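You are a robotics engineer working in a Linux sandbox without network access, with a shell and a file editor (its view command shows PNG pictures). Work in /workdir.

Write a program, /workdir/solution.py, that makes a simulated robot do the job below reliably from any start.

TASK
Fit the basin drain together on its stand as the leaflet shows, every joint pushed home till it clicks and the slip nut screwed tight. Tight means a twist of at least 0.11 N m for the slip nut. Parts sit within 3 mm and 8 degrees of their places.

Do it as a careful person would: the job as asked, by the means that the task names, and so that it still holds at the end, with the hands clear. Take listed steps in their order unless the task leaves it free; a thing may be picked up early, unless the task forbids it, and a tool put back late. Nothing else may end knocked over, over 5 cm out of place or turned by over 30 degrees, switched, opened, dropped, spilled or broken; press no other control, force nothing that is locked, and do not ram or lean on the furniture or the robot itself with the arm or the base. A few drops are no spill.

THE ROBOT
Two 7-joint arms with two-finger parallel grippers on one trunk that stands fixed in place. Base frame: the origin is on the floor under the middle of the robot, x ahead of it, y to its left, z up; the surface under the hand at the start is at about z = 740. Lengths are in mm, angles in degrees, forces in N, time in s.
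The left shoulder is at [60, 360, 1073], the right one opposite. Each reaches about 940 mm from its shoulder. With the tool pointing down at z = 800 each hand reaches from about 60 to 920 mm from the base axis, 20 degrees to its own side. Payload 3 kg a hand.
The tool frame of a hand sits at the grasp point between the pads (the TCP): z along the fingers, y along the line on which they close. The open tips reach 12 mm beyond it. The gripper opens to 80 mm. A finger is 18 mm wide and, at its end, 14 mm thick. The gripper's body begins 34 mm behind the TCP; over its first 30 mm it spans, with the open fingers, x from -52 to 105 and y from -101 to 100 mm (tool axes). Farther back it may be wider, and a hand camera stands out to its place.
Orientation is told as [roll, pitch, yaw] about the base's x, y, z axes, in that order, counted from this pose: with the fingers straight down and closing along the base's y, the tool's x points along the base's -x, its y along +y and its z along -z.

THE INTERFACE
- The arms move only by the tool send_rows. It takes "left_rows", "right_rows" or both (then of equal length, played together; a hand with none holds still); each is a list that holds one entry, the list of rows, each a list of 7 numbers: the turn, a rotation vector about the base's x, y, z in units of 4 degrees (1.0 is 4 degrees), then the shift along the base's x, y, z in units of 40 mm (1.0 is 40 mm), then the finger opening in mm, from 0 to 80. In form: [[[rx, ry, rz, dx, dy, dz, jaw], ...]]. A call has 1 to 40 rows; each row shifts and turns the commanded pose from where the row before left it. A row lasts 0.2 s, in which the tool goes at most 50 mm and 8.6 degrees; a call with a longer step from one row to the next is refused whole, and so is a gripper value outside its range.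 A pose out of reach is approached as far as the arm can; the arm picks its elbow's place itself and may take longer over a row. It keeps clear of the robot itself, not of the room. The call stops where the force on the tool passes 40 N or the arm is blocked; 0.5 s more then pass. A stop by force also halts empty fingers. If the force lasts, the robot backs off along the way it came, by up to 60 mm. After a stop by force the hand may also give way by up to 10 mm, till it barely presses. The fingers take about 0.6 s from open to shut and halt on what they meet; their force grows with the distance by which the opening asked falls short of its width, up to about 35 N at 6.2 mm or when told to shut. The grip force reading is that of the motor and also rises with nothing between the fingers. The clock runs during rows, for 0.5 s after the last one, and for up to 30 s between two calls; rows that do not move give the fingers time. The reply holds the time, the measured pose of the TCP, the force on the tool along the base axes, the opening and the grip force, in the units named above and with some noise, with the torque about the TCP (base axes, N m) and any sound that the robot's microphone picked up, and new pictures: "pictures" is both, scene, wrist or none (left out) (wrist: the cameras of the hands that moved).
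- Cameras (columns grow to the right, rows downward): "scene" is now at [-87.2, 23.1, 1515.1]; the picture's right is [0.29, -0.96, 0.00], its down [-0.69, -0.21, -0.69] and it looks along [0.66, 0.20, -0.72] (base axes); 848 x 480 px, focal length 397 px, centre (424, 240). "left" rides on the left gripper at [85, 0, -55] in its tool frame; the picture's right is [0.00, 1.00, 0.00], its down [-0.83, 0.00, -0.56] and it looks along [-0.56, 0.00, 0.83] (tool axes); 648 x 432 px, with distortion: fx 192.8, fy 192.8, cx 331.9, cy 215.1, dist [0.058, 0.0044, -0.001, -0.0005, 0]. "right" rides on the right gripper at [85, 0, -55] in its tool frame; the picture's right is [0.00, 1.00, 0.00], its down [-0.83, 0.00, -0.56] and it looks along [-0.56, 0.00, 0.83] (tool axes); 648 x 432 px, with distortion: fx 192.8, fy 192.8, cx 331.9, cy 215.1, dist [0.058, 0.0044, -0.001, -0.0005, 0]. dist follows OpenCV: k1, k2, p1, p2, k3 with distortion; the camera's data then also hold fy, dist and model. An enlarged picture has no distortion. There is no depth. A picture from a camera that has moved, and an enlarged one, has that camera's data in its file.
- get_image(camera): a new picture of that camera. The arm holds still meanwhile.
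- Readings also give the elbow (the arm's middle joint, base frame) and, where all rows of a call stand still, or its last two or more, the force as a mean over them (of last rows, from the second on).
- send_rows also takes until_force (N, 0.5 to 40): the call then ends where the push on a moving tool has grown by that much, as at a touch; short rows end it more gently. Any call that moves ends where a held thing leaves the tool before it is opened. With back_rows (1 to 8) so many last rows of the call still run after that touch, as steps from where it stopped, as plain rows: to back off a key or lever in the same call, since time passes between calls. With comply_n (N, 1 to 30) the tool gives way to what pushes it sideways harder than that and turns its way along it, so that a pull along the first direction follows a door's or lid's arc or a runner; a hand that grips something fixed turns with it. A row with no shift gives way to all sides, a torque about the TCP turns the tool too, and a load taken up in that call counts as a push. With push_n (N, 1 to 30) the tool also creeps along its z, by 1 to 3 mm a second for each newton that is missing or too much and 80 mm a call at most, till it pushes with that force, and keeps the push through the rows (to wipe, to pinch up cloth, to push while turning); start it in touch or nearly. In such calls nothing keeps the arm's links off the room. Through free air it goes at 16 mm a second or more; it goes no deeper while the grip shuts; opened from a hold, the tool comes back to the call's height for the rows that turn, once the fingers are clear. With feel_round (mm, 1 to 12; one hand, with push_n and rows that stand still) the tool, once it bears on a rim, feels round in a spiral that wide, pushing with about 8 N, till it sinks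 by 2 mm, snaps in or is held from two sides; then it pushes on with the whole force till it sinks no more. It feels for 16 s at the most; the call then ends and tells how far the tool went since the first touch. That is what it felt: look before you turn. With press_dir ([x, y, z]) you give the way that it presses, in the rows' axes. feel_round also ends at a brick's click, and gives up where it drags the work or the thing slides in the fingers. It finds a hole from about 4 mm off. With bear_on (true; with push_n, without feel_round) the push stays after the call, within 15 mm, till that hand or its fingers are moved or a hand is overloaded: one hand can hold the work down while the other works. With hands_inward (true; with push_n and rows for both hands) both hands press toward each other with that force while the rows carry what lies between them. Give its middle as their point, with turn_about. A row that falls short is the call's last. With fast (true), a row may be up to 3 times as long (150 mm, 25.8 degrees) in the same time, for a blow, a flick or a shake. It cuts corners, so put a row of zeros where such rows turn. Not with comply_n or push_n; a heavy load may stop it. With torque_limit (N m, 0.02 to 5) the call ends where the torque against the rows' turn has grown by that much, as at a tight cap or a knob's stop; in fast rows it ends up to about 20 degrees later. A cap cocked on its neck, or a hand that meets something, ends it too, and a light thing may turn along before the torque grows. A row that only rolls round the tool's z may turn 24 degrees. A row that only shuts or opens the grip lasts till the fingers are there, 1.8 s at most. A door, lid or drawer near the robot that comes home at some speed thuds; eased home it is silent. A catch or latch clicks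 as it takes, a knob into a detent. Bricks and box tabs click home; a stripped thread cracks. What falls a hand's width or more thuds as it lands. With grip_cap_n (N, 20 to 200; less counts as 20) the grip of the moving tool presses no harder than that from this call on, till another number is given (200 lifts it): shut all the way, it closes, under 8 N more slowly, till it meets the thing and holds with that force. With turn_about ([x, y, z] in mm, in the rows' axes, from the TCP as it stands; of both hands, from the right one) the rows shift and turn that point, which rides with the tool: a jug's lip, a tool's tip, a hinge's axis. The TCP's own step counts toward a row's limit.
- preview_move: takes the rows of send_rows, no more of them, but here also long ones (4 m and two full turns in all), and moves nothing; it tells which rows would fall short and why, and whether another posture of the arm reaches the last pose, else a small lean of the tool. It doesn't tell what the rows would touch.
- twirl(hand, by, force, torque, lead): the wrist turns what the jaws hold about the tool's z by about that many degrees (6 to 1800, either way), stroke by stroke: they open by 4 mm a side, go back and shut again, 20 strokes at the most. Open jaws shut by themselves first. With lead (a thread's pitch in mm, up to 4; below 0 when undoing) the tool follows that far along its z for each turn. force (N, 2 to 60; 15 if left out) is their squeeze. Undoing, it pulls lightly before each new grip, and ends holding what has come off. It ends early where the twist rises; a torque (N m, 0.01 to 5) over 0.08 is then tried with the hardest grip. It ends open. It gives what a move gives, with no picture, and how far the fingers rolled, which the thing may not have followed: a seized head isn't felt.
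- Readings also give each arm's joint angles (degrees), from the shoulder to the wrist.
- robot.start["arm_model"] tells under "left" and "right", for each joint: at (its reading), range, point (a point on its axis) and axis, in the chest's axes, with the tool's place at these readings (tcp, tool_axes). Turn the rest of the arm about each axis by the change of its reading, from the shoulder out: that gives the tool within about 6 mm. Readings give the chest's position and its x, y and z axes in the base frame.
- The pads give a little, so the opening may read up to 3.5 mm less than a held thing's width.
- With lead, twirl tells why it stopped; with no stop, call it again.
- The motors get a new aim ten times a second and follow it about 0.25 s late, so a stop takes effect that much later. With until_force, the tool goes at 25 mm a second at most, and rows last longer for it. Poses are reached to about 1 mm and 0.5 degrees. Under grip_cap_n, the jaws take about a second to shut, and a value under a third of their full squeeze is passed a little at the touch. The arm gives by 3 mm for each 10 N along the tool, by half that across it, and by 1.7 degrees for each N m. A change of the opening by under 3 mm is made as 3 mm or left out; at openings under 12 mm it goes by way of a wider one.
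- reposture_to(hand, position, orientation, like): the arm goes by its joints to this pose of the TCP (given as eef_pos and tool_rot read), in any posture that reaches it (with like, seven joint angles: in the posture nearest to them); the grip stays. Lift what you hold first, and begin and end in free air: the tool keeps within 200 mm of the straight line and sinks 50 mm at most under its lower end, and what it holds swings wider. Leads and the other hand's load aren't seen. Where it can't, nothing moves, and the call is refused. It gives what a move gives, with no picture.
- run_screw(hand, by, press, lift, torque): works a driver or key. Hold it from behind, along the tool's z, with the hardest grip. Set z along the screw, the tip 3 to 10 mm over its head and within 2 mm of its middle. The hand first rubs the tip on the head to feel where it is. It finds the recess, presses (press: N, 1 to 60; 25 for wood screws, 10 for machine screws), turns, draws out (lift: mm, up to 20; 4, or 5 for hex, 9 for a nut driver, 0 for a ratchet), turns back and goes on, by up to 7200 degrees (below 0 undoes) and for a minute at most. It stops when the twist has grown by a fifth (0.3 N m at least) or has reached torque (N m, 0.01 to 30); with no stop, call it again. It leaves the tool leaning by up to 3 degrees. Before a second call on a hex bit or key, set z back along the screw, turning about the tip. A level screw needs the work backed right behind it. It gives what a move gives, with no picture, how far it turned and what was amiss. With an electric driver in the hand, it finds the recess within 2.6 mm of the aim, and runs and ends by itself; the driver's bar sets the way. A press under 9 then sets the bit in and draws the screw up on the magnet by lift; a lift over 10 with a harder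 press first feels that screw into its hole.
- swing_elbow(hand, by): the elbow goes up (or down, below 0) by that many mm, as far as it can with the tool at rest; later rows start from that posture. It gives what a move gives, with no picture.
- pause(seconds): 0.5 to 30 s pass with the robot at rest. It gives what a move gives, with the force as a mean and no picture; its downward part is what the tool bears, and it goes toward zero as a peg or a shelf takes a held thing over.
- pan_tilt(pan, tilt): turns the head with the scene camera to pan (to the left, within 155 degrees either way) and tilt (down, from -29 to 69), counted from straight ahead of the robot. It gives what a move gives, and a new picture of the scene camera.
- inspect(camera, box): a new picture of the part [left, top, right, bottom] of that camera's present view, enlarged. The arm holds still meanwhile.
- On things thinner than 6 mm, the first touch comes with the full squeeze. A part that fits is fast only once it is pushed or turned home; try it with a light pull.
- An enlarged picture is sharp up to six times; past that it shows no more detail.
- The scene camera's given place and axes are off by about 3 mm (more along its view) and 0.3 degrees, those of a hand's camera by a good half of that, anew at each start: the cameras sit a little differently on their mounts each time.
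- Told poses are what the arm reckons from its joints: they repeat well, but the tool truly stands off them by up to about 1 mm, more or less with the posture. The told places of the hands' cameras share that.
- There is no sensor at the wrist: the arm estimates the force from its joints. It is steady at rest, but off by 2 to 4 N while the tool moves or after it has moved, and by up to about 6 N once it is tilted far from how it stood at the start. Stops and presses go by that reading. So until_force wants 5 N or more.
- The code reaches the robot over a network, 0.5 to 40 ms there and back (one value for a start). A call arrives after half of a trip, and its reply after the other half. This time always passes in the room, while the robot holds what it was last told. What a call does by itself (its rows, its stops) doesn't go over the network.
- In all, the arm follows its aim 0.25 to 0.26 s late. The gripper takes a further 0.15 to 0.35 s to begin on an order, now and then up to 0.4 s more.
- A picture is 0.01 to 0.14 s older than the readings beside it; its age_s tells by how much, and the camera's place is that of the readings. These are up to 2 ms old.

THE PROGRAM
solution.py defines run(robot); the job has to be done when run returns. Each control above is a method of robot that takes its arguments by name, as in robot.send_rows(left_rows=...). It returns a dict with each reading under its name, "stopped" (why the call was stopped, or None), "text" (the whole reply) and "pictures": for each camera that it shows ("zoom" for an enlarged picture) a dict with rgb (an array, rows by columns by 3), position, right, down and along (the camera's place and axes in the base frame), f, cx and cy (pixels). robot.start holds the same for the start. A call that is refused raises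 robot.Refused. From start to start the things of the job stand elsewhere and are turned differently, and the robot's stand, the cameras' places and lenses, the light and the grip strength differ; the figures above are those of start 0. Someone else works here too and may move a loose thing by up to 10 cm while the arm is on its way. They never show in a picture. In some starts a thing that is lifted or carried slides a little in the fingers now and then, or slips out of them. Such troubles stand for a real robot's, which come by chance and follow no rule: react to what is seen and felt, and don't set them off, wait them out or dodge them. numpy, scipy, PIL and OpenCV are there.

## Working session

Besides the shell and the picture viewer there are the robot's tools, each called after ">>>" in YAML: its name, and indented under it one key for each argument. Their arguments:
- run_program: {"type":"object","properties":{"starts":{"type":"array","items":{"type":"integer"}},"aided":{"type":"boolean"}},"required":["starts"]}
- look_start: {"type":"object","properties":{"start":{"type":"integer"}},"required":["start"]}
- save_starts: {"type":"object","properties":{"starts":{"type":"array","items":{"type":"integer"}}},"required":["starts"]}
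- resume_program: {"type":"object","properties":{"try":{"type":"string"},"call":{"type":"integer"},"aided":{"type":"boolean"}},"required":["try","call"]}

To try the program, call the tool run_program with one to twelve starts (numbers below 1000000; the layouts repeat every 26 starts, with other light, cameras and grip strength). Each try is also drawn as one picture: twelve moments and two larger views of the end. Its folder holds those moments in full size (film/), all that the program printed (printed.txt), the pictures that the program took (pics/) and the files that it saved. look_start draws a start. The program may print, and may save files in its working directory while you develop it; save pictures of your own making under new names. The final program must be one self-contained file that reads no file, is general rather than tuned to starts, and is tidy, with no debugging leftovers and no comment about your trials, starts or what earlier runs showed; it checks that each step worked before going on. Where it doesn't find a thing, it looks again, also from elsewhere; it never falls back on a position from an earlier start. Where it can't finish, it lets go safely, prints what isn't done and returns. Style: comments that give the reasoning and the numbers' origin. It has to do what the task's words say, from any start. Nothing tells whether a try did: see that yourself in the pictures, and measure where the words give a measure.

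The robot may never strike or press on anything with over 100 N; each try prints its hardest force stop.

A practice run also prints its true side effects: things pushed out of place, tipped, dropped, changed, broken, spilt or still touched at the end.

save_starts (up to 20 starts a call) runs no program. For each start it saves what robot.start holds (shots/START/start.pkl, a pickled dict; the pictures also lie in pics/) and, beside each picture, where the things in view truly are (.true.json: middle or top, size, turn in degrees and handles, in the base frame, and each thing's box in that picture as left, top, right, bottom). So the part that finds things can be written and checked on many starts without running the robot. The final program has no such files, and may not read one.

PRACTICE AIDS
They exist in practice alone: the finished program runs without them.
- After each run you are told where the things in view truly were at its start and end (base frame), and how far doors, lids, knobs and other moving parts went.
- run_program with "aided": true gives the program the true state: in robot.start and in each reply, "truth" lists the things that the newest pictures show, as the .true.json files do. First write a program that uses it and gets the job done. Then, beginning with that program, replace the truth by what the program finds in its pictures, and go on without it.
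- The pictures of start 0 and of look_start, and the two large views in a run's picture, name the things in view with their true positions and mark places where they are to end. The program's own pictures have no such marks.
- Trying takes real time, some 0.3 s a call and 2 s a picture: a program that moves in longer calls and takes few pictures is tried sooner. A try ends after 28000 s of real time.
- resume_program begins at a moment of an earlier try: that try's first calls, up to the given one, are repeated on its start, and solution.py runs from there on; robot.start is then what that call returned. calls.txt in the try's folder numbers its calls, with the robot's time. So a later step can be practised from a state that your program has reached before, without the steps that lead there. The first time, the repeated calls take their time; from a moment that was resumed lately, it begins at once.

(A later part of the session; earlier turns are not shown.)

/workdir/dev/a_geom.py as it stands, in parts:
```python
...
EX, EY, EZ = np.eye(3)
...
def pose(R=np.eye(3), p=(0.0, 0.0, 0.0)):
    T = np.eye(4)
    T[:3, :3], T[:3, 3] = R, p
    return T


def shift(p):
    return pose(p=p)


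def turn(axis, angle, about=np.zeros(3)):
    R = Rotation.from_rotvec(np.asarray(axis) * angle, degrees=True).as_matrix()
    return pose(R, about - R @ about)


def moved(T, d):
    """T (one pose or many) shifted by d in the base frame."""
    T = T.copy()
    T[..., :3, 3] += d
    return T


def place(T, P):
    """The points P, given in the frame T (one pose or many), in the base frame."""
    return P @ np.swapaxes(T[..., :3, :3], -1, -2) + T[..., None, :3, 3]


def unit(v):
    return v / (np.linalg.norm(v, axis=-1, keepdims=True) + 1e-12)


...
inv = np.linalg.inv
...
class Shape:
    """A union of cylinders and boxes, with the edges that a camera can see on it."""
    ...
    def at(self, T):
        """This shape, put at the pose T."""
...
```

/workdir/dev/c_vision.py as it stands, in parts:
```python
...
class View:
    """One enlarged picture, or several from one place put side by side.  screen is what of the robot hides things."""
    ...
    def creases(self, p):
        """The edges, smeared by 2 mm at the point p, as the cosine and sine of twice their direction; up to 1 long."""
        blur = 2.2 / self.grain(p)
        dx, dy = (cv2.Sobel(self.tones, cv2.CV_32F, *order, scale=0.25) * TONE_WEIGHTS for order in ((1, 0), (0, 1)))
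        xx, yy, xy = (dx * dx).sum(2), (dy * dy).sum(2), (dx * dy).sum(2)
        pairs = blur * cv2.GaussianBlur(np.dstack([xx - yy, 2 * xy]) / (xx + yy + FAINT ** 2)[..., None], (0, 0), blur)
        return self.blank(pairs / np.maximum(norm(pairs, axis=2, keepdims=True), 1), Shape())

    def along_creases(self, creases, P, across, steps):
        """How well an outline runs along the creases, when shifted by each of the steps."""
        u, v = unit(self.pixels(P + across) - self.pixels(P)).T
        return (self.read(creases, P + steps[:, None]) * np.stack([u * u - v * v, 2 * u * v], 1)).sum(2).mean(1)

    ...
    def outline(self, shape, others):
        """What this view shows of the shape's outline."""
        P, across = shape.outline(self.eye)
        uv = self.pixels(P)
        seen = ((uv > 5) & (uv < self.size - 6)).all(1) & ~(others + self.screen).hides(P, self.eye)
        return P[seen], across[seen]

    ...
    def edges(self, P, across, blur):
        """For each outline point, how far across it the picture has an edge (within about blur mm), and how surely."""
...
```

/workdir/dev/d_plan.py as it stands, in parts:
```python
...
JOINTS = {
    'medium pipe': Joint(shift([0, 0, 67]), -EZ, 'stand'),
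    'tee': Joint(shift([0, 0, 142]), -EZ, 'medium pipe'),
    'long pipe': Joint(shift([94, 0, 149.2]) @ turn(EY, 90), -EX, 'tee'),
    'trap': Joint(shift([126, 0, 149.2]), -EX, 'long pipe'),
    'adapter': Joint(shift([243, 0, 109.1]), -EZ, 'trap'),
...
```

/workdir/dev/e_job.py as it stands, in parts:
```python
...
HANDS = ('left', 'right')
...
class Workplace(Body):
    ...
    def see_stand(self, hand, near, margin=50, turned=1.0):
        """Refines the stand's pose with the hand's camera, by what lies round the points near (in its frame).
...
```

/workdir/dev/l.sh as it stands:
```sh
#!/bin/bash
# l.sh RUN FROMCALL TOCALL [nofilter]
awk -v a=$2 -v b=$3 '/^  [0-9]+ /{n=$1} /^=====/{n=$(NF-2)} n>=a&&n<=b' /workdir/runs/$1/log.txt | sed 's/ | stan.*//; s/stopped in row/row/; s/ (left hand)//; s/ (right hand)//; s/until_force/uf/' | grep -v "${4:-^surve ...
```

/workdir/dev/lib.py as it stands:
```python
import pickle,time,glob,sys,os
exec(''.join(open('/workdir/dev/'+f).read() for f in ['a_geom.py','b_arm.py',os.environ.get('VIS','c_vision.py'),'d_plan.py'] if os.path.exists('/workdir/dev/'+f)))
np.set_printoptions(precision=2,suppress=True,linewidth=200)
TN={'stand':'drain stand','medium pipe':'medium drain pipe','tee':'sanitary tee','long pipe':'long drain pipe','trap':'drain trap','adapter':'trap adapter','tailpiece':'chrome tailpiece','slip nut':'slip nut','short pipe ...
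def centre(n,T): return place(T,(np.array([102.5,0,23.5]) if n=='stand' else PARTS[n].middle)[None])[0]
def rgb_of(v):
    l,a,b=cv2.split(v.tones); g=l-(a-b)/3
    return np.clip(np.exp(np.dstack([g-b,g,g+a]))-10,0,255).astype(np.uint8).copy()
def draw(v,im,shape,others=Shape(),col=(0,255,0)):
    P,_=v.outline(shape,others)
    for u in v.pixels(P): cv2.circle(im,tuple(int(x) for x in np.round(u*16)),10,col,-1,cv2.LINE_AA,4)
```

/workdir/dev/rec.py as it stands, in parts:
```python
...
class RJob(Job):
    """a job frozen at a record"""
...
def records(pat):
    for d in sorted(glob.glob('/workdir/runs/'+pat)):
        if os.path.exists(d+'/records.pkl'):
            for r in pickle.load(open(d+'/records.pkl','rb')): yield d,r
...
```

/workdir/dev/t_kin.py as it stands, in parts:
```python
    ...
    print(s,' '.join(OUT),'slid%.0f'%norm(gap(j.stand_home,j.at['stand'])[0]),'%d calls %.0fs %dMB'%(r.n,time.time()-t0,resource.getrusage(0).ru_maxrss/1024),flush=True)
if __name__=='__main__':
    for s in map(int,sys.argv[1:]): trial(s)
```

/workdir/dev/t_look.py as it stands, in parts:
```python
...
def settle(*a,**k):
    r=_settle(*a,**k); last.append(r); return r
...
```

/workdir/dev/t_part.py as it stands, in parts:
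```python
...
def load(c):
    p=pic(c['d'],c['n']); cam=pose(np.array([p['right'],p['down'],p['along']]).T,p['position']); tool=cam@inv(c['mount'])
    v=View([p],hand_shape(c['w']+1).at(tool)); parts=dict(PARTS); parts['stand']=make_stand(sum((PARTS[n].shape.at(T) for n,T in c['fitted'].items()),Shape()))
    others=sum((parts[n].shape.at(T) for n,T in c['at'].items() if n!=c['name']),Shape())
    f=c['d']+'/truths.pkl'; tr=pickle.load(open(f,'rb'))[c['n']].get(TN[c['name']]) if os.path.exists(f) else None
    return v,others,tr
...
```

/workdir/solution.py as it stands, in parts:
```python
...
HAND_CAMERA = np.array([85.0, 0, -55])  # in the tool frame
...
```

```bash
cd /workdir/dev; F="^survey\|repo\|leaflet"; W=150 ./l.sh 031_start124 372 390 "$F"; echo;  W=150 ./l.sh 031_start125 196 212 "$F"; echo; W=150 ./l.sh 031_start116 163 215 "$F\|^ [0-9]* send . t[0-9]* \[.*w[0-9.]* $" | cut -c1-150; grep -h "^search" ../runs/031*/log.txt | grep -v leaflet | grep -o "err\[.*\]" | wc -l
```

```text
plan cap ('left', 'hold', array([-0.5, -0.5, 16.9]), 'z', array([ 0.2, 0.2, -1. ]), 'q', array([-19., 37., -3., 106., -11., 24., 33.]), None) 0.1s
 376 send l t763 [ 450.3 480. 1170.3] [-0.1 0. 0. ] F [ 0.8 -0.6 -0.8] w75.4 
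search cap v379 m0.90 [712.6 633.3 749.8] err[-2.4 -4.7 -0.2] 0.3s
 380 send l t767 [698.9 621. 824.1] [ 0. -15.4 45. ] F [-1.2 -2.3 -1. ] w75.4 
 381 send l t771 {'uf': 14} [712.1 631.9 756.7] [ -0.3 -14.9 45. ] F [-0.9 -1.4 -0.3] w75.4 cap [715, 638, 750] y-74.0 t0
 382 send l t772 [712.1 631.8 756.5] [ -0.3 -14.9 45. ] F [-0.6 -1.2 0. ] w0.0 
TROUBLE 382 the fingers did not close on the part
 383 send l t774 [698.9 620.9 824.2] [ 0. -15.3 44.9] F [ 0. -0.2 -0.6] w0.0 
search cap v387 m0.84 [619.8 603.3 749.6] err[-95.2 -34.7 -0.4] 0.6s
plan cap ('left', 'hold', array([-0., -0., 17.]), 'z', array([-0., -0., -1.]), 'q', array([-24., 29., 0., 114., 0., 37., 21.]), None) 0.1s
 388 send l t782 [ 450.2 479.9 1170.3] [-0.1 0.1 0.1] F [ 1.1 -0.5 -0.1] w75.4 
search cap v391 m0.82 [618.6 602.3 750.7] err[-96.4 -35.7 0.7] 0.5s

plan adapter ('right', 'hold', array([-1.1, -1.8, 47.6]), 'z', array([ 0.4, 0.6, -0.7]), 'q', array([ 42., 54., 13., 92., 5., -9., -19.]), None) 0.6s
 199 send r t370 [ 450.5 -329.9 1150. ] [ 0.2 0.1 -0.1] F [-0.4 0.2 1.3] w62.6 
search adapter v202 m0.77 [575.9 331.1 761.8] err[ 0.9 4.1 -1.2] 0.6s
 203 send r t377 [550.4 287. 837.2] [ 0.2 -45.2 60.2] F [-1.3 1.7 -0.3] w62.6 
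 204 send r t380 {'uf': 14} [574.2 329.6 786.7] [ 0.2 -44.9 59.7] F [-1. 0.6 0.8] w62.6 adap [575, 327, 763] y132.0 t0
 205 send r t382 [574.1 329.6 786.4] [ 0.3 -44.9 59.7] F [-0.9 0.6 0.7] w46.2 
TROUBLE 205 the fingers did not close on the part
 206 send r t383 [574.1 329.6 786.4] [ 0.3 -44.9 59.7] F [-0.7 0.6 0.5] w62.0 
 207 send r t385 [551.5 286.7 837.5] [ 0.2 -45.2 60.1] F [-1.2 1.7 0.2] w62.0 
plan adapter ('right', 'hold', array([-1.1, -1.8, 47.6]), 'z', array([ 0.4, 0.6, -0.7]), 'q', array([ 43., 54., 13., 91., 5., -8., -19.]), None) 0.6s
 212 send r t393 [ 449.8 -330.4 1149.8] [0.1 0. 0.1] F [-1.4 -0.8 1.1] w62.0 

 165 send r t321 {'uf': 20} [788.3 119.1 889.5] [-65.4 7.5 78.7] F [-1.5 0.1 1.1] w56.6 trap [788, 50, 839] y-101.0 t90
hold trap v166 0.77 best 0.77 n10 moved [-0.3 0.3 0.2] [-0. -0.2 -0.1] [786.2 50.3 840.5] err[-1.8 1.3 1.5]
 167 send r t323 [790.3 136.2 889.5] [-65.2 6.8 78.7] F [ 1.1 -1.1 1.3] w56.6 
 168 send r t324 [790. 136.3 890. ] [-65.3 7.3 78.7] F [-0.4 -1.6 3.6] w56.6 
 169 send r t327 {'uf': 6} [790.1 145. 889.9] [-65.4 7.4 78.7] F [ 0.8 -0.8 2.3] w56.6 ['row 14: FORCE'] trap [790, 75, 839] y-93.0 t90
 170 send r t328 [788.1 135.3 889.8] [-65.5 7.1 78.7] F [-0.8 -0.1 2.5] w56.6 
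 171 send r t329 [789.5 136.2 890.9] [-65.4 7.1 78.7] F [-0.2 -1.7 1.7] w56.6 
 172 send r t333 {'uf': 6} [790.2 152. 890.2] [-65.3 7. 78.7] F [ 1.8 0.6 -0.7] w56.6 ['row 21: FORCE'] trap [790, 83, 839] y88.0 t90
dip trap off [-0.1 0. 0.2] short 6.2
 173 send r t334 {'push_n': 18} [790.2 157.2 890.2] [-65.3 7. 78.5] F [ 0.5 -1.2 0.5] w56.6 ['right hand out of reach, approached as far as the arm ca
 174 send r t335 {'push_n': 30} [790.2 157.2 890.2] [-65.3 7. 78.5] F [ 0.5 -1.3 0.8] w56.6 ['right hand out of reach, approached as far as the arm ca
 175 send r t336 {'push_n': 30} [790.1 157.4 890.2] [-65.4 7. 78.5] F [ 2.9 -1.4 -2.1] w56.6 ['right hand out of reach, approached as far as the arm c
 176 send r t337 {'push_n': 5} [789.7 157.7 890.2] [-65.1 6.9 78.4] F [ 3.9 -5.8 0. ] w56.6 ['right hand out of reach, approached as far as the arm ca
 177 send r t339 [789.8 157.7 890.3] [-65.1 6.9 78.5] F [-1. -1.6 3.1] w64.8 
 178 send r t339 [788.7 159.4 891.4] [-65.1 6.9 78.6] F [ 1. -1.9 2.5] w64.8 
 179 send r t341 [788.6 159.3 891. ] [-65.1 6.9 78.5] F [ 1.3 -2.1 2.6] w56.6 
 180 send r t342 {'push_n': 18} [788.6 159.3 890.9] [-65.1 6.9 78.5] F [ 1.2 -2.2 2.5] w56.6 ['right hand out of reach, approached as far as the arm c
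 181 send r t342 {'push_n': 30} [788.2 159.7 890.7] [-65.1 7. 78.6] F [ 1.3 -2.8 2.3] w56.6 ['right hand out of reach, approached as far as the arm ca
 182 send r t343 {'push_n': 30} [787.8 160.1 890.9] [-65.1 7.1 78.6] F [ 0.5 -4.1 3. ] w56.6 ['right hand out of reach, approached as far as the arm c
 183 send r t344 [788. 160.2 891. ] [-65.1 7.1 78.7] F [ 0.2 -4.5 1.9] w56.6 
 184 send r t347 {'push_n': 5} [787.8 160.2 891.2] [-65.1 7.1 78.6] F [ 0.3 -6.2 2. ] w56.6 trap [788, 88, 839] y172.0 t90
 185 send r t348 [787.8 160.3 891. ] [-65.1 7.1 78.6] F [ 0.7 -1.2 2.7] w64.8 
 186 send r t349 [787.3 159.6 891.1] [-65.1 7.2 78.6] F [ 0.7 -1.6 3.9] w64.8 
 187 send r t350 [787. 159.9 891.8] [-65.3 6.6 78.5] F [-0.1 0.2 3.5] w56.2 
 188 send r t351 {'push_n': 18} [787. 160.8 891.6] [-65.4 7. 78.5] F [-3.2 -5.3 4.3] w56.2 ['right hand out of reach, approached as far as the arm can
 189 send r t352 {'push_n': 30} [787. 160.9 891.6] [-65.4 7. 78.5] F [-3. -4.9 3.8] w56.2 ['right hand out of reach, approached as far as the arm can:
 190 send r t353 {'push_n': 30} [786.9 161.1 891.5] [-65.5 7. 78.5] F [-1.8 -4.7 3.8] w56.2 ['right hand out of reach, approached as far as the arm ca
 191 send r t354 [786.7 161.6 891.4] [-65.1 7.2 78.3] F [ 0.3 -6.1 1.8] w56.2 
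 192 send r t356 {'push_n': 5} [786.7 161.5 891.4] [-65.3 7.2 78.3] F [ 1. -4.9 1.9] w56.2 trap [789, 88, 838] y176.0 t90
TROUBLE 192 the trap did not go home
 193 send r t358 [787.7 120.2 892. ] [-65.3 6.8 78.9] F [2.1 0.7 5.5] w56.2 
 194 send l t359 [794.4 286.3 928.9] [ 0. -0.1 -137. ] F [-2.8 -1.8 0.5] w71.0 
 195 send l t361 [ 794.3 287.3 1000.6] [ 0. -0.1 -137. ] F [-0.7 -0.1 -0.5] w71.0 
hold trap v204 0.31 best 0.72 n10 moved [8.3 0. 2.1] [ -6.1 -28.3 -0.4] [ 689.9 -157.9 802.9] err[-0.1 -1.9 2.9]
hold trap v209 0.19 best 0.73 n10 moved [ 1. 0.2 -0.8] [ -3.3 -20.7 -3. ] [757.4 -78.7 800.5] err[-1.6 -2.7 1.5]
 210 send r t380 {'uf': 10} [ 699. -143.5 778.9] [ 28.3 55.1 -60.8] F [ 1.3 0. -3. ] w55.5 trap [749, -68, 780] y0.0 t90
 211 send r t382 {'uf': 5} [ 700.3 -143.1 767.8] [ 27.6 55.2 -61.2] F [ 0.4 0.8 -0.6] w55.5 ['row 8: FORCE'] trap [750, -67, 769] y0.0 t90
 212 send r t383 [ 700.3 -143.1 767.8] [ 27.6 55.2 -61.2] F [ 0.3 1.2 -0.3] w71.4 
 213 send r t384 [ 696.7 -184.7 793.2] [ 27.7 55.2 -61.2] F [-0.3 0. -1. ] w71.4 
plan trap ('right', 'hold', array([ 9. , -8.3, 3.4]), 'z', array([ 0.4, 0. , -0.9]), 'q', array([ 28., 29., -8., 120., -22., 10., -48.]), None) 0.3s
274
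```

```bash
cd /workdir/dev; sed -n 50,123p b_arm.py; cat > s2.py <<'EOF'
from rec import *
np.set_printoptions(precision=0)
for d,r in records('03[01]*'):
    if r['kind']=='dip' and r['load'][1] in('trap',):
        print(d[-3:],r['n'],np.array(r['now']['right_joint angles']),np.array(r['now']['right_eef_pos']),np.array(r['now']['right_tool_rot']),np.array(r['now']['right_elbow']))
EOF
python3 s2.py; grep -c "out of reach" ../runs/03*/log.txt | grep -v ":0"; grep -m1 "out of reach" ../runs/031_start116/log.txt | cut -c100-400; python3 -c "
import pickle;print(pickle.load(open('../shots/0/start.pkl','rb'))['arm_model']['right']['range'])"
```

```text
    def chain(self, Q):
        """The tool's poses, and each joint's axis and a point on it."""
        n = len(Q)
        R, t = np.tile(np.eye(3), (n, 1, 1)), np.zeros((n, 3))
        axes, points = np.empty((n, 7, 3)), np.empty((n, 7, 3))
        for i, a in enumerate((np.radians(Q) - self.zero).T[:, :, None, None]):
            axes[:, i], points[:, i] = R @ self.axes[i], R @ self.points[i] + t
            R = R @ (np.eye(3) + np.sin(a) * self.skew[i] + (1 - np.cos(a)) * (self.skew[i] @ self.skew[i]))
            t = points[:, i] - R @ self.points[i]
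        T = np.tile(np.eye(4), (n, 1, 1))
        T[:, :3, :3], T[:, :3, 3] = R, t
        return T @ self.tool, axes, points

    def strain(self, Q):
        """How awkward postures are (near a joint's end, elbow swung out or stretched), and the slope of that."""
        low = np.maximum(self.limits[:, 0] + 25 - Q, 0) / 25
        high = np.maximum(Q - self.limits[:, 1] + 25, 0) / 25
        weight = np.array([0, 0, 1 / 60, 0, 1 / 200, 0, 0]) ** 2
        return (low ** 2 + high ** 2 + weight * Q ** 2).sum(1), 2 * (high - low) / 25 + 2 * weight * Q

    def solve(self, goals, near=None):
        """Elbow-up postures for the tool poses goals, and which of them truly get there.

        With near, the postures that follow on from those; else the least strained ones.
        """
        if near is None:
            Q = np.tile([0.0, 20, 0, 110, 0, 60, 0], (len(goals), 1))
            wrist = goals[:, :3, 3] - 200 * goals[:, :3, 2] - self.points[0]
            facing = heading(self.chain(Q[:1])[0][0, :3, 3] - self.points[0])
            Q[:, 0] = (np.degrees(np.arctan2(wrist[:, 1], wrist[:, 0])) - facing) * self.axes[0, 2]
            T, axes, _ = self.chain(Q)
            M = np.swapaxes(T[:, :3, :3], 1, 2) @ goals[:, :3, :3]
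            roll = np.degrees(np.arctan2(M[:, 1, 0] - M[:, 0, 1], M[:, 0, 0] + M[:, 1, 1]))
            Q[:, 6] = roll * np.sign((axes[:, 6] * T[:, :3, 2]).sum(1))
        else:
            Q = np.broadcast_to(near, (len(goals), 7)).astype(float)
        rounds = 36 if near is None else 14
        for i in range(rounds + 1):
            T, axes, points = self.chain(Q)
            miss = np.hstack([(goals[:, :3, 3] - T[:, :3, 3]) / 250,
                              Rotation.from_matrix(goals[:, :3, :3] @ np.swapaxes(T[:, :3, :3], 1, 2)).as_rotvec()])
            if i == rounds:
                return Q, (norm(miss[:, :3], axis=1) < 1.0 / 250) & (norm(miss[:, 3:], axis=1) < 0.006)
            J = np.concatenate([np.cross(axes, T[:, None, :3, 3] - points) / 250, axes], 2)
            ease = np.zeros_like(Q)
            if near is None and 6 < i < rounds - 5:  # the spare freedom goes to easing the strain
                ease = np.radians(np.clip(-250 * self.strain(Q)[1], -8, 8))
            for _ in range(2):  # the second time without the joints that would run into their ends
                rest = miss - (J * ease[:, :, None]).sum(1)
                step = np.degrees(ease + (J @ np.linalg.solve(np.swapaxes(J, 1, 2) @ J + 2e-3 * np.eye(6), rest[..., None]))[..., 0])
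                free = ~((Q <= self.limits[:, 0]) & (step < 0) | (Q >= self.limits[:, 1]) & (step > 0))
                if free.all():
                    break
                J, ease = J * free[:, :, None], ease * free
            Q = Q + step / np.maximum(np.abs(step).max(1, keepdims=True) / 25, 1)
            if near is None and i <= 6:  # the last joint may go round either way
                middle = self.limits[6].mean()
                Q[:, 6] = (Q[:, 6] - middle + 180) % 360 - 180 + middle
                Q[:, :6] = np.clip(Q[:, :6], *self.limits[:6].T)
            else:
                Q = np.clip(Q, *self.limits.T)

    def balls(self, Q):
        """The tool's poses, and the upper arm, forearm and wrist as balls (with 10 mm of room)."""
        T, axes, p = self.chain(Q)
        shoulder, elbow, wrist = p[:, 1], p[:, 3], p[:, 5]
        forearm = wrist + axes[:, 4] * np.sign(((elbow - wrist) * axes[:, 4]).sum(1, keepdims=True)) * 384
        spots = [((shoulder + p[:, 2]) / 2, 80), (p[:, 2], 80), (elbow + 45 * axes[:, 3], 85), (elbow - 45 * axes[:, 3], 85)]
        spots += [(forearm + (wrist - forearm) * s, 72) for s in (0.0, 0.2, 0.4)]
        spots += [(forearm + (wrist - forearm) * s + side * out * axes[:, 5], 62)
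                  for s, out in ((0.6, 45), (0.8, 70), (1.0, 75)) for side in (-1, 1)]
        spots += [(wrist, 66)]
        return T, np.stack([np.hstack([c, np.full((len(Q), 1), r)]) for c, r in spots], 1)
rt0 184 [  55.   60.  -14.   74. -118.   52.   58.] [719. 158. 890.] [-90.  -0.  92.] [ 257. -116. 1164.]
t10 215 [ 49.  73. -16.  46. -96.  33.  35.] [767. 202. 890.] [-78.  -1.  95.] [ 292. -131. 1088.]
t11 171 [ 43.  72. -16.  46. -80.  26.  27.] [807. 147. 892.] [-69.  -8.  89.] [ 312. -154. 1094.]
t14 212 [ 47.  72. -16.  46. -76.  29.  23.] [780. 182. 891.] [-68.  -6.  90.] [ 299. -139. 1094.]
t17 169 [ 53.  66. -29.  60. -94.  20.  38.] [774. 151. 891.] [-73.   3.  98.] [ 283. -129. 1133.]
t19 202 [ 50.  68. -13.  51. -67.  36.   5.] [747. 200. 891.] [-62.   5.  90.] [ 284. -126. 1115.]
rt2 221 [  54.   67.  -14.   65. -115.   60.   57.] [744. 151. 889.] [-97.  -1.  87.] [ 266. -112. 1123.]
rt3 181 [  53.   58.  -13.   74. -110.   46.   51.] [718. 158. 890.] [-82.   0.  90.] [ 260. -122. 1174.]
rt4 307 [ 50.  57. -14.  72. -89.  35.  30.] [737. 140. 894.] [-67.   2.  87.] [ 274. -137. 1180.]
t53 223 [ 52.  77. -13.  36. -63.  46.   1.] [732. 229. 890.] [-65.   7.  86.] [ 275. -114. 1064.]
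t68 207 [ 48.  79. -36.  42. -60.  15.  15.] [819. 148. 893.] [-71.   0.  97.] [ 312. -153. 1069.]
rt9 180 [ 55.  70. -12.  57. -94.  66.  39.] [731. 154. 889.] [-89.  -0.  72.] [ 262. -105. 1105.]
105 214 [ 54.  61. -16.  64. -77.  32.  18.] [713. 203. 890.] [-64.   3.  92.] [ 265. -119. 1155.]
116 172 [ 46.  77. -12.  36. -64.  48.   2.] [790. 152. 890.] [-65.   7.  79.] [ 300. -138. 1063.]
116 243 [  53.   70.  -29.   55.  -66.   26. -161.] [783. 153. 893.] [ 68.   0. -92.] [ 285. -127. 1116.]
117 155 [  53.   67.  -16.   65. -126.   54.   62.] [748. 169. 887.] [-98.   1.  96.] [ 270. -115. 1122.]
119 175 [  50.   70.  -14.   55. -106.   45.   43.] [769. 168. 889.] [-86.   1.  89.] [ 285. -126. 1107.]
120 228 [ 49.  66. -25.  59. -86.  22.  29.] [796. 123. 892.] [-70.   2.  93.] [ 297. -143. 1132.]
121 162 [ 46.  68. -16.  53. -74.  27.   6.] [785. 158. 890.] [-64.   8.  95.] [ 301. -145. 1118.]
122 159 [  52.   58.  -13.   74. -112.   45.   53.] [728. 147. 890.] [-82.  -1.  90.] [ 265. -127. 1174.]
124 138 [  54.   62.  -15.   72. -115.   52.   56.] [735. 148. 890.] [-90.   0.  90.] [ 263. -117. 1154.]
125 184 [  53.   79.  -12.   44. -115.   56.   50.] [739. 221. 888.] [-99.  -2.  92.] [ 270. -111. 1056.]
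127 156 [  51.   64.  -15.   70. -126.   57.   65.] [765. 120. 887.] [-98.  -1.  92.] [ 277. -125. 1137.]
128 381 [ 48.  63. -18.  62. -85.  27.  28.] [767. 147. 891.] [-67.  -1.  91.] [ 289. -140. 1149.]
129 190 [  49.   58.  -15.   78. -124.   50.   64.] [764.  87. 889.] [-90.  -1.  91.] [ 278. -139. 1174.]
../runs/030_start10/log.txt:1
../runs/030_start53/log.txt:9
../runs/031_start116/log.txt:10
'right hand out of reach, approached as far as the arm can: row 2 (row 2: the arm is stretched; short by 0.0 mm and 0.0 degrees)'] trap [789, 88, 839] y178.0 t90 | stan [794, 186, 763] y-92.0 t0
[[-164.0, 164.0], [-99.0, 99.0], [-164.0, 164.0], [6.0, 174.0], [-164.0, 164.0], [-33.0, 179.0], [-209.0, 119.0]]
```

```bash
cd /workdir/dev; cat > c1.py <<'EOF'
from lib import *
ims=[]
for s,h in((0,'right'),(3,'left')):
    st=pickle.load(open(f'../shots/{s}/start.pkl','rb')); p=st['pictures'][h]
    print({k:v for k,v in p.items() if k!='rgb'})
    K=np.array([[p['f'],0,p['cx']-.5],[0,p['fy'],p['cy']-.5],[0,0,1]]); f=900
    K2=np.array([[f,0,640],[0,f,-60],[0,0,1.]])
    m=cv2.initUndistortRectifyMap(K,np.array(p['dist'],float),None,K2,(1280,500),cv2.CV_32FC1)
    ims.append(cv2.remap(p['rgb'],*m,cv2.INTER_CUBIC)[...,::-1])
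cv2.imwrite('m.png',np.vstack(ims))
EOF
python3 c1.py
```

```text
{'position': array([ 560.4,  -38.6, 1117.3]), 'right': array([ 0.,  1., -0.]), 'down': array([ 0.83, -0.  ,  0.56]), 'along': array([ 0.56, -0.  , -0.83]), 'f': 192.8, 'cx': 331.9, 'cy': 215.1, 'fy': 192.8, 'dist': array([ 0.06,  0.  , -0.  , -0.  ,  0.  ]), 'model': 'radial', 'age_s': 0.125}
{'position': array([ 335.5,  409.2, 1081.4]), 'right': array([0.01, 1.  , 0.01]), 'down': array([ 0.83, -0.01,  0.56]), 'along': array([ 0.56,  0.  , -0.83]), 'f': 192.8, 'cx': 331.9, 'cy': 215.1, 'fy': 192.8, 'dist': array([ 0.06,  0.  , -0.  , -0.  ,  0.  ]), 'model': 'radial', 'age_s': 0.089}
```

View /workdir/dev/m.png

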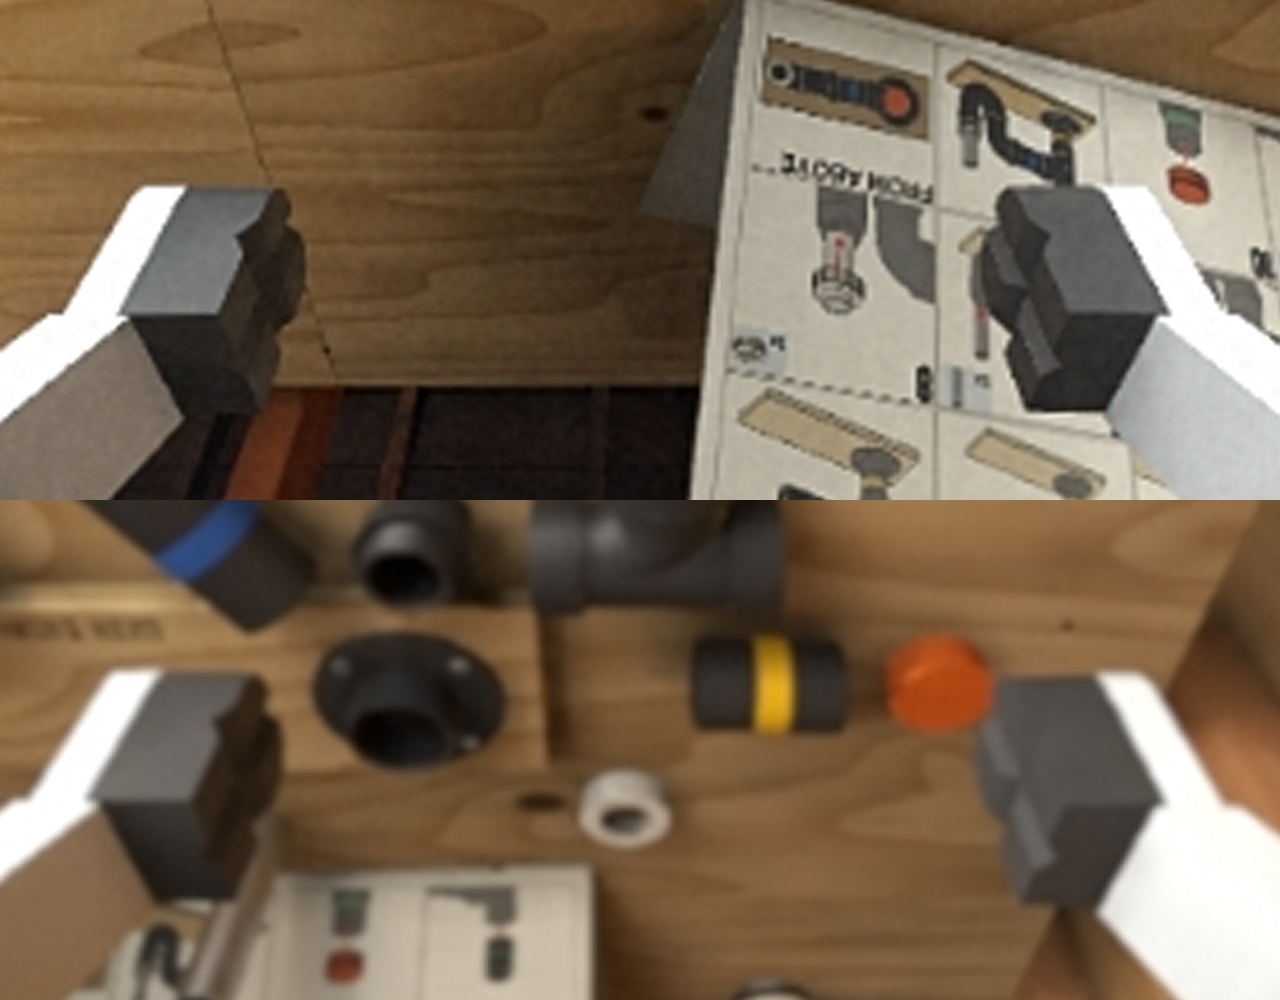

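```bash
cd /workdir/dev; ls ../runs/031_start128/pics | head -8; cat > c2.py <<'EOF'
from rec import *
import collections
def undist(p):
    K=np.array([[p['f'],0,p['cx']-.5],[0,p['fy'],p['cy']-.5],[0,0,1]]); f=420
    K2=np.array([[f,0,324-.5],[0,f,-20-.5],[0,0,1.]])
    m=cv2.initUndistortRectifyMap(K,np.array(p['dist'],float),None,K2,(648,260),cv2.CV_32FC1)
    return {**p,'rgb':cv2.remap(p['rgb'],*m,cv2.INTER_CUBIC),'f':f,'cx':324,'cy':-20}
def fingers(w,a=9.,b=14.,tip=11.5,heel=-5.,x=8.7):
    s=Shape(); E=[]
    for k in(-1,1):
        for p,q in (((x,a,heel),(x,a,tip)),((x,b,heel),(x,b,tip)),((x,2,tip),(x,b,tip)),((x,a,heel),(-x,a,heel))):
            p,q=(np.array([c[0],k*(w/2+c[1]),c[2]]) for c in(p,q))
            for t in (0.2,0.4,0.6,0.8): E.append([*(p+t*(q-p)),*unit(q-p)])
    s.edges=np.array(E); return s
def calib(p,**k):
    cam=pose(np.array([p['right'],p['down'],p['along']]).T,p['position'])
    mount=pose(np.array([[0,1,0],unit(np.array([-.829,0,-.5592])),unit(np.array([-.5592,0,.829]))]).T,HAND_CAMERA)
    tool=cam@inv(mount); v=View([undist(p)]); sh=fingers(80,**k)
    grid=np.mgrid[-8:9:2.,-6:7:2.,-8:9:2.].reshape(3,-1).T@tool[:3,:3].T
    P,ac=v.outline(sh.at(tool),Shape()); g=grid[v.along_creases(v.creases(tool[:3,3]),P,ac,grid).argmax()]
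    T,e=settle(v,sh,moved(tool,g),(9,9,9,.001,.001,.001),Shape(),3.0)
    P,ac=v.outline(sh.at(T),Shape()); off,sure=v.edges(P,ac,0.6)
    return (inv(tool)@T)[:3,3],e,off*sure,v,sh.at(T)
if __name__=='__main__':
    R=[];O=[];ims=[]
    for s in range(28):
        st=pickle.load(open(f'../shots/{s}/start.pkl','rb'))
        for h in HANDS:
            d,e,off,v,sh=calib(st['pictures'][h]); R.append([*d,e]); O.append(off)
            im=rgb_of(v); draw(v,im,sh); ims.append((e,im))
    R=np.array(R); print(R.mean(0),R.std(0),R.min(0),R.max(0)); print(np.array(O).mean(0).reshape(2,4,4))
    ims.sort(key=lambda x:x[0]); cv2.imwrite('m.png',np.vstack([np.hstack([ims[i][1],ims[i+1][1]]) for i in(0,2,28)]))
EOF
python3 c2.py
```

```text
000_left.json
000_left.png
000_right.json
000_right.png
000_scene.json
000_scene.png
003_scene.json
003_scene.png
[0.95 0.07 0.43 0.75] [1.55 1.16 1.72 0.05] [-2.23 -2.42 -3.04  0.6 ] [4.06 3.71 4.96 0.85]
[[[-0.1  -0.13 -0.16 -0.25]
  [ 0.18  0.17  0.15  0.  ]
  [-0.04 -0.03 -0.02 -0.01]
  [ 0.02 -0.05 -0.01 -0.01]]

 [[ 0.14  0.14  0.15  0.24]
  [-0.14 -0.15 -0.17 -0.05]
  [ 0.01  0.01  0.02  0.01]
  [ 0.01  0.05  0.03  0.01]]]
```

View /workdir/dev/m.png

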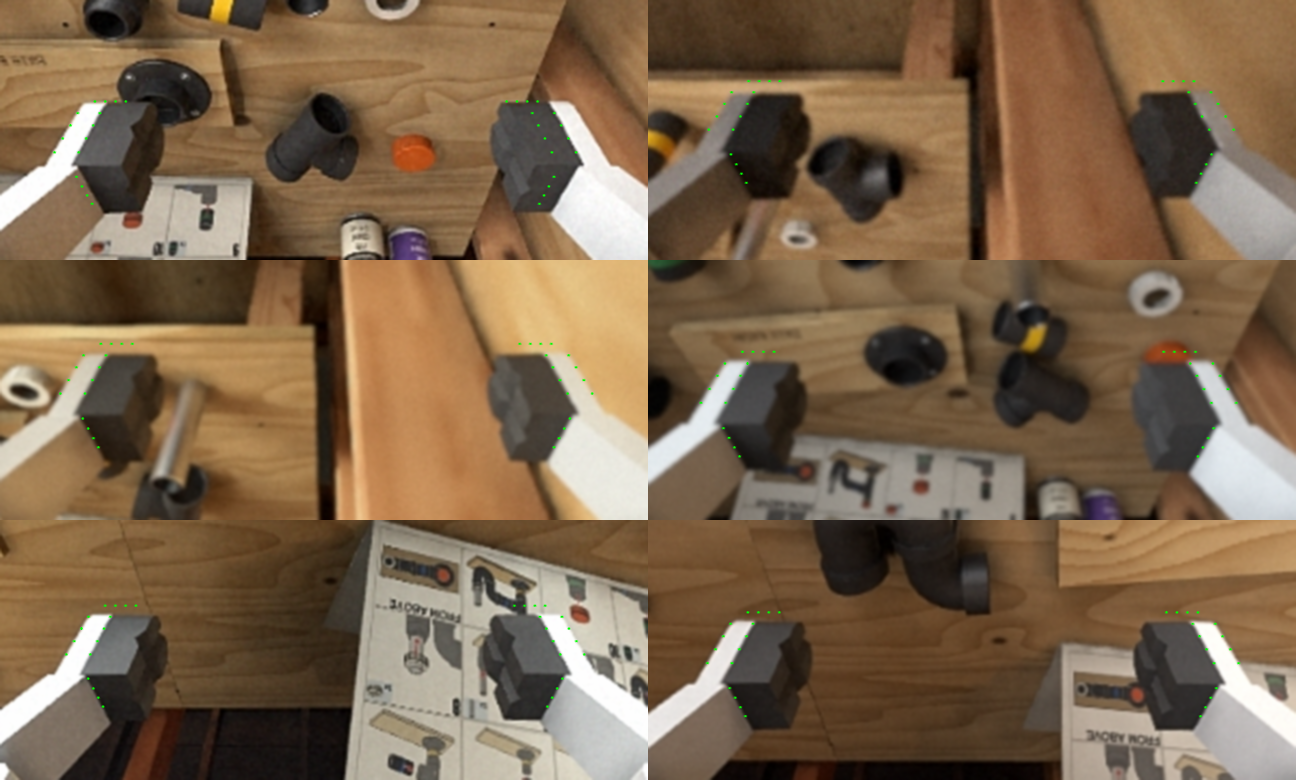

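```bash
cd /workdir/dev; sed -i 's/a=9.,b=14.,tip=11.5,heel=-5.,x=8.7/a=9.2,b=13.8,tip=9.3,heel=-4.8,x=9./' c2.py; python3 c2.py; cat > c3.py <<'EOF'
from c2 import *
g=collections.defaultdict(list)
for d,r in records('03[01]*'):
    if r['kind']=='see_stand' and r['load'] and r['hand']==r['load'][0] and r['load'][1] in('medium pipe','long pipe','trap','short pipe','adapter','cap'):
        j=RJob(d,r); h=r['hand']
        try: j.see_stand(h,place(JOINTS[j.load.name].seat,j.load.part.skin))
        except Trouble: continue
        tr=r['truth']['drain stand']; Tt=shift(tr['centre'])@turn(EZ,tr['yaw'])@shift([-102.5,0,-23.3]); p=JOINTS[j.load.name].seat[None,:3,3]
        e=(place(j.at['stand'],p)-place(Tt,p))[0]; g[d,h].append(j.tool(h)[:3,:3].T@e)
X=[];Y=[]
for (d,h),v in g.items():
    p=json.load(open(d+'/pics/000_%s.json'%h)); p['rgb']=np.array(Image.open(d+'/pics/000_%s.png'%h).convert('RGB'))
    X.append(calib(p)[0]); Y.append(np.median(v,0))
X,Y=np.array(X),np.array(Y); pickle.dump((g,X,Y),open('c3.pkl','wb'))
print(len(X),'fingers',X.mean(0),X.std(0),'truth',Y.mean(0),Y.std(0),'residual',(Y-X).mean(0),(Y-X).std(0),np.abs(Y-X-(Y-X).mean(0)).max(0))
for h in HANDS:
    k=np.array([kk[1]==h for kk in g]); print(h,(Y-X)[k].mean(0),(Y-X)[k].std(0))
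EOF
python3 c3.py
```

```text
[0.5  0.2  0.33 0.83] [1.56 1.26 1.75 0.07] [-2.68 -2.47 -3.3   0.59] [3.6  4.04 4.65 0.92]
[[[-0.2  -0.22 -0.23 -0.24]
  [ 0.28  0.29  0.27  0.26]
  [ 0.15  0.14  0.04 -0.06]
  [ 0.09  0.05  0.11  0.1 ]]

 [[ 0.23  0.23  0.23  0.24]
  [-0.27 -0.27 -0.28 -0.28]
  [-0.15 -0.16 -0.09  0.01]
  [-0.08 -0.06 -0.08 -0.09]]]
48 fingers [0.5  0.08 0.45] [1.53 1.22 1.95] truth [-0.11  0.14 -0.01] [1.68 1.2  1.98] residual [-0.61  0.06 -0.46] [1.29 0.7  0.93] [4.66 2.97 2.65]
left [-0.92  0.07 -0.68] [1.28 0.83 0.9 ]
right [-0.29  0.05 -0.24] [1.21 0.55 0.91]
```

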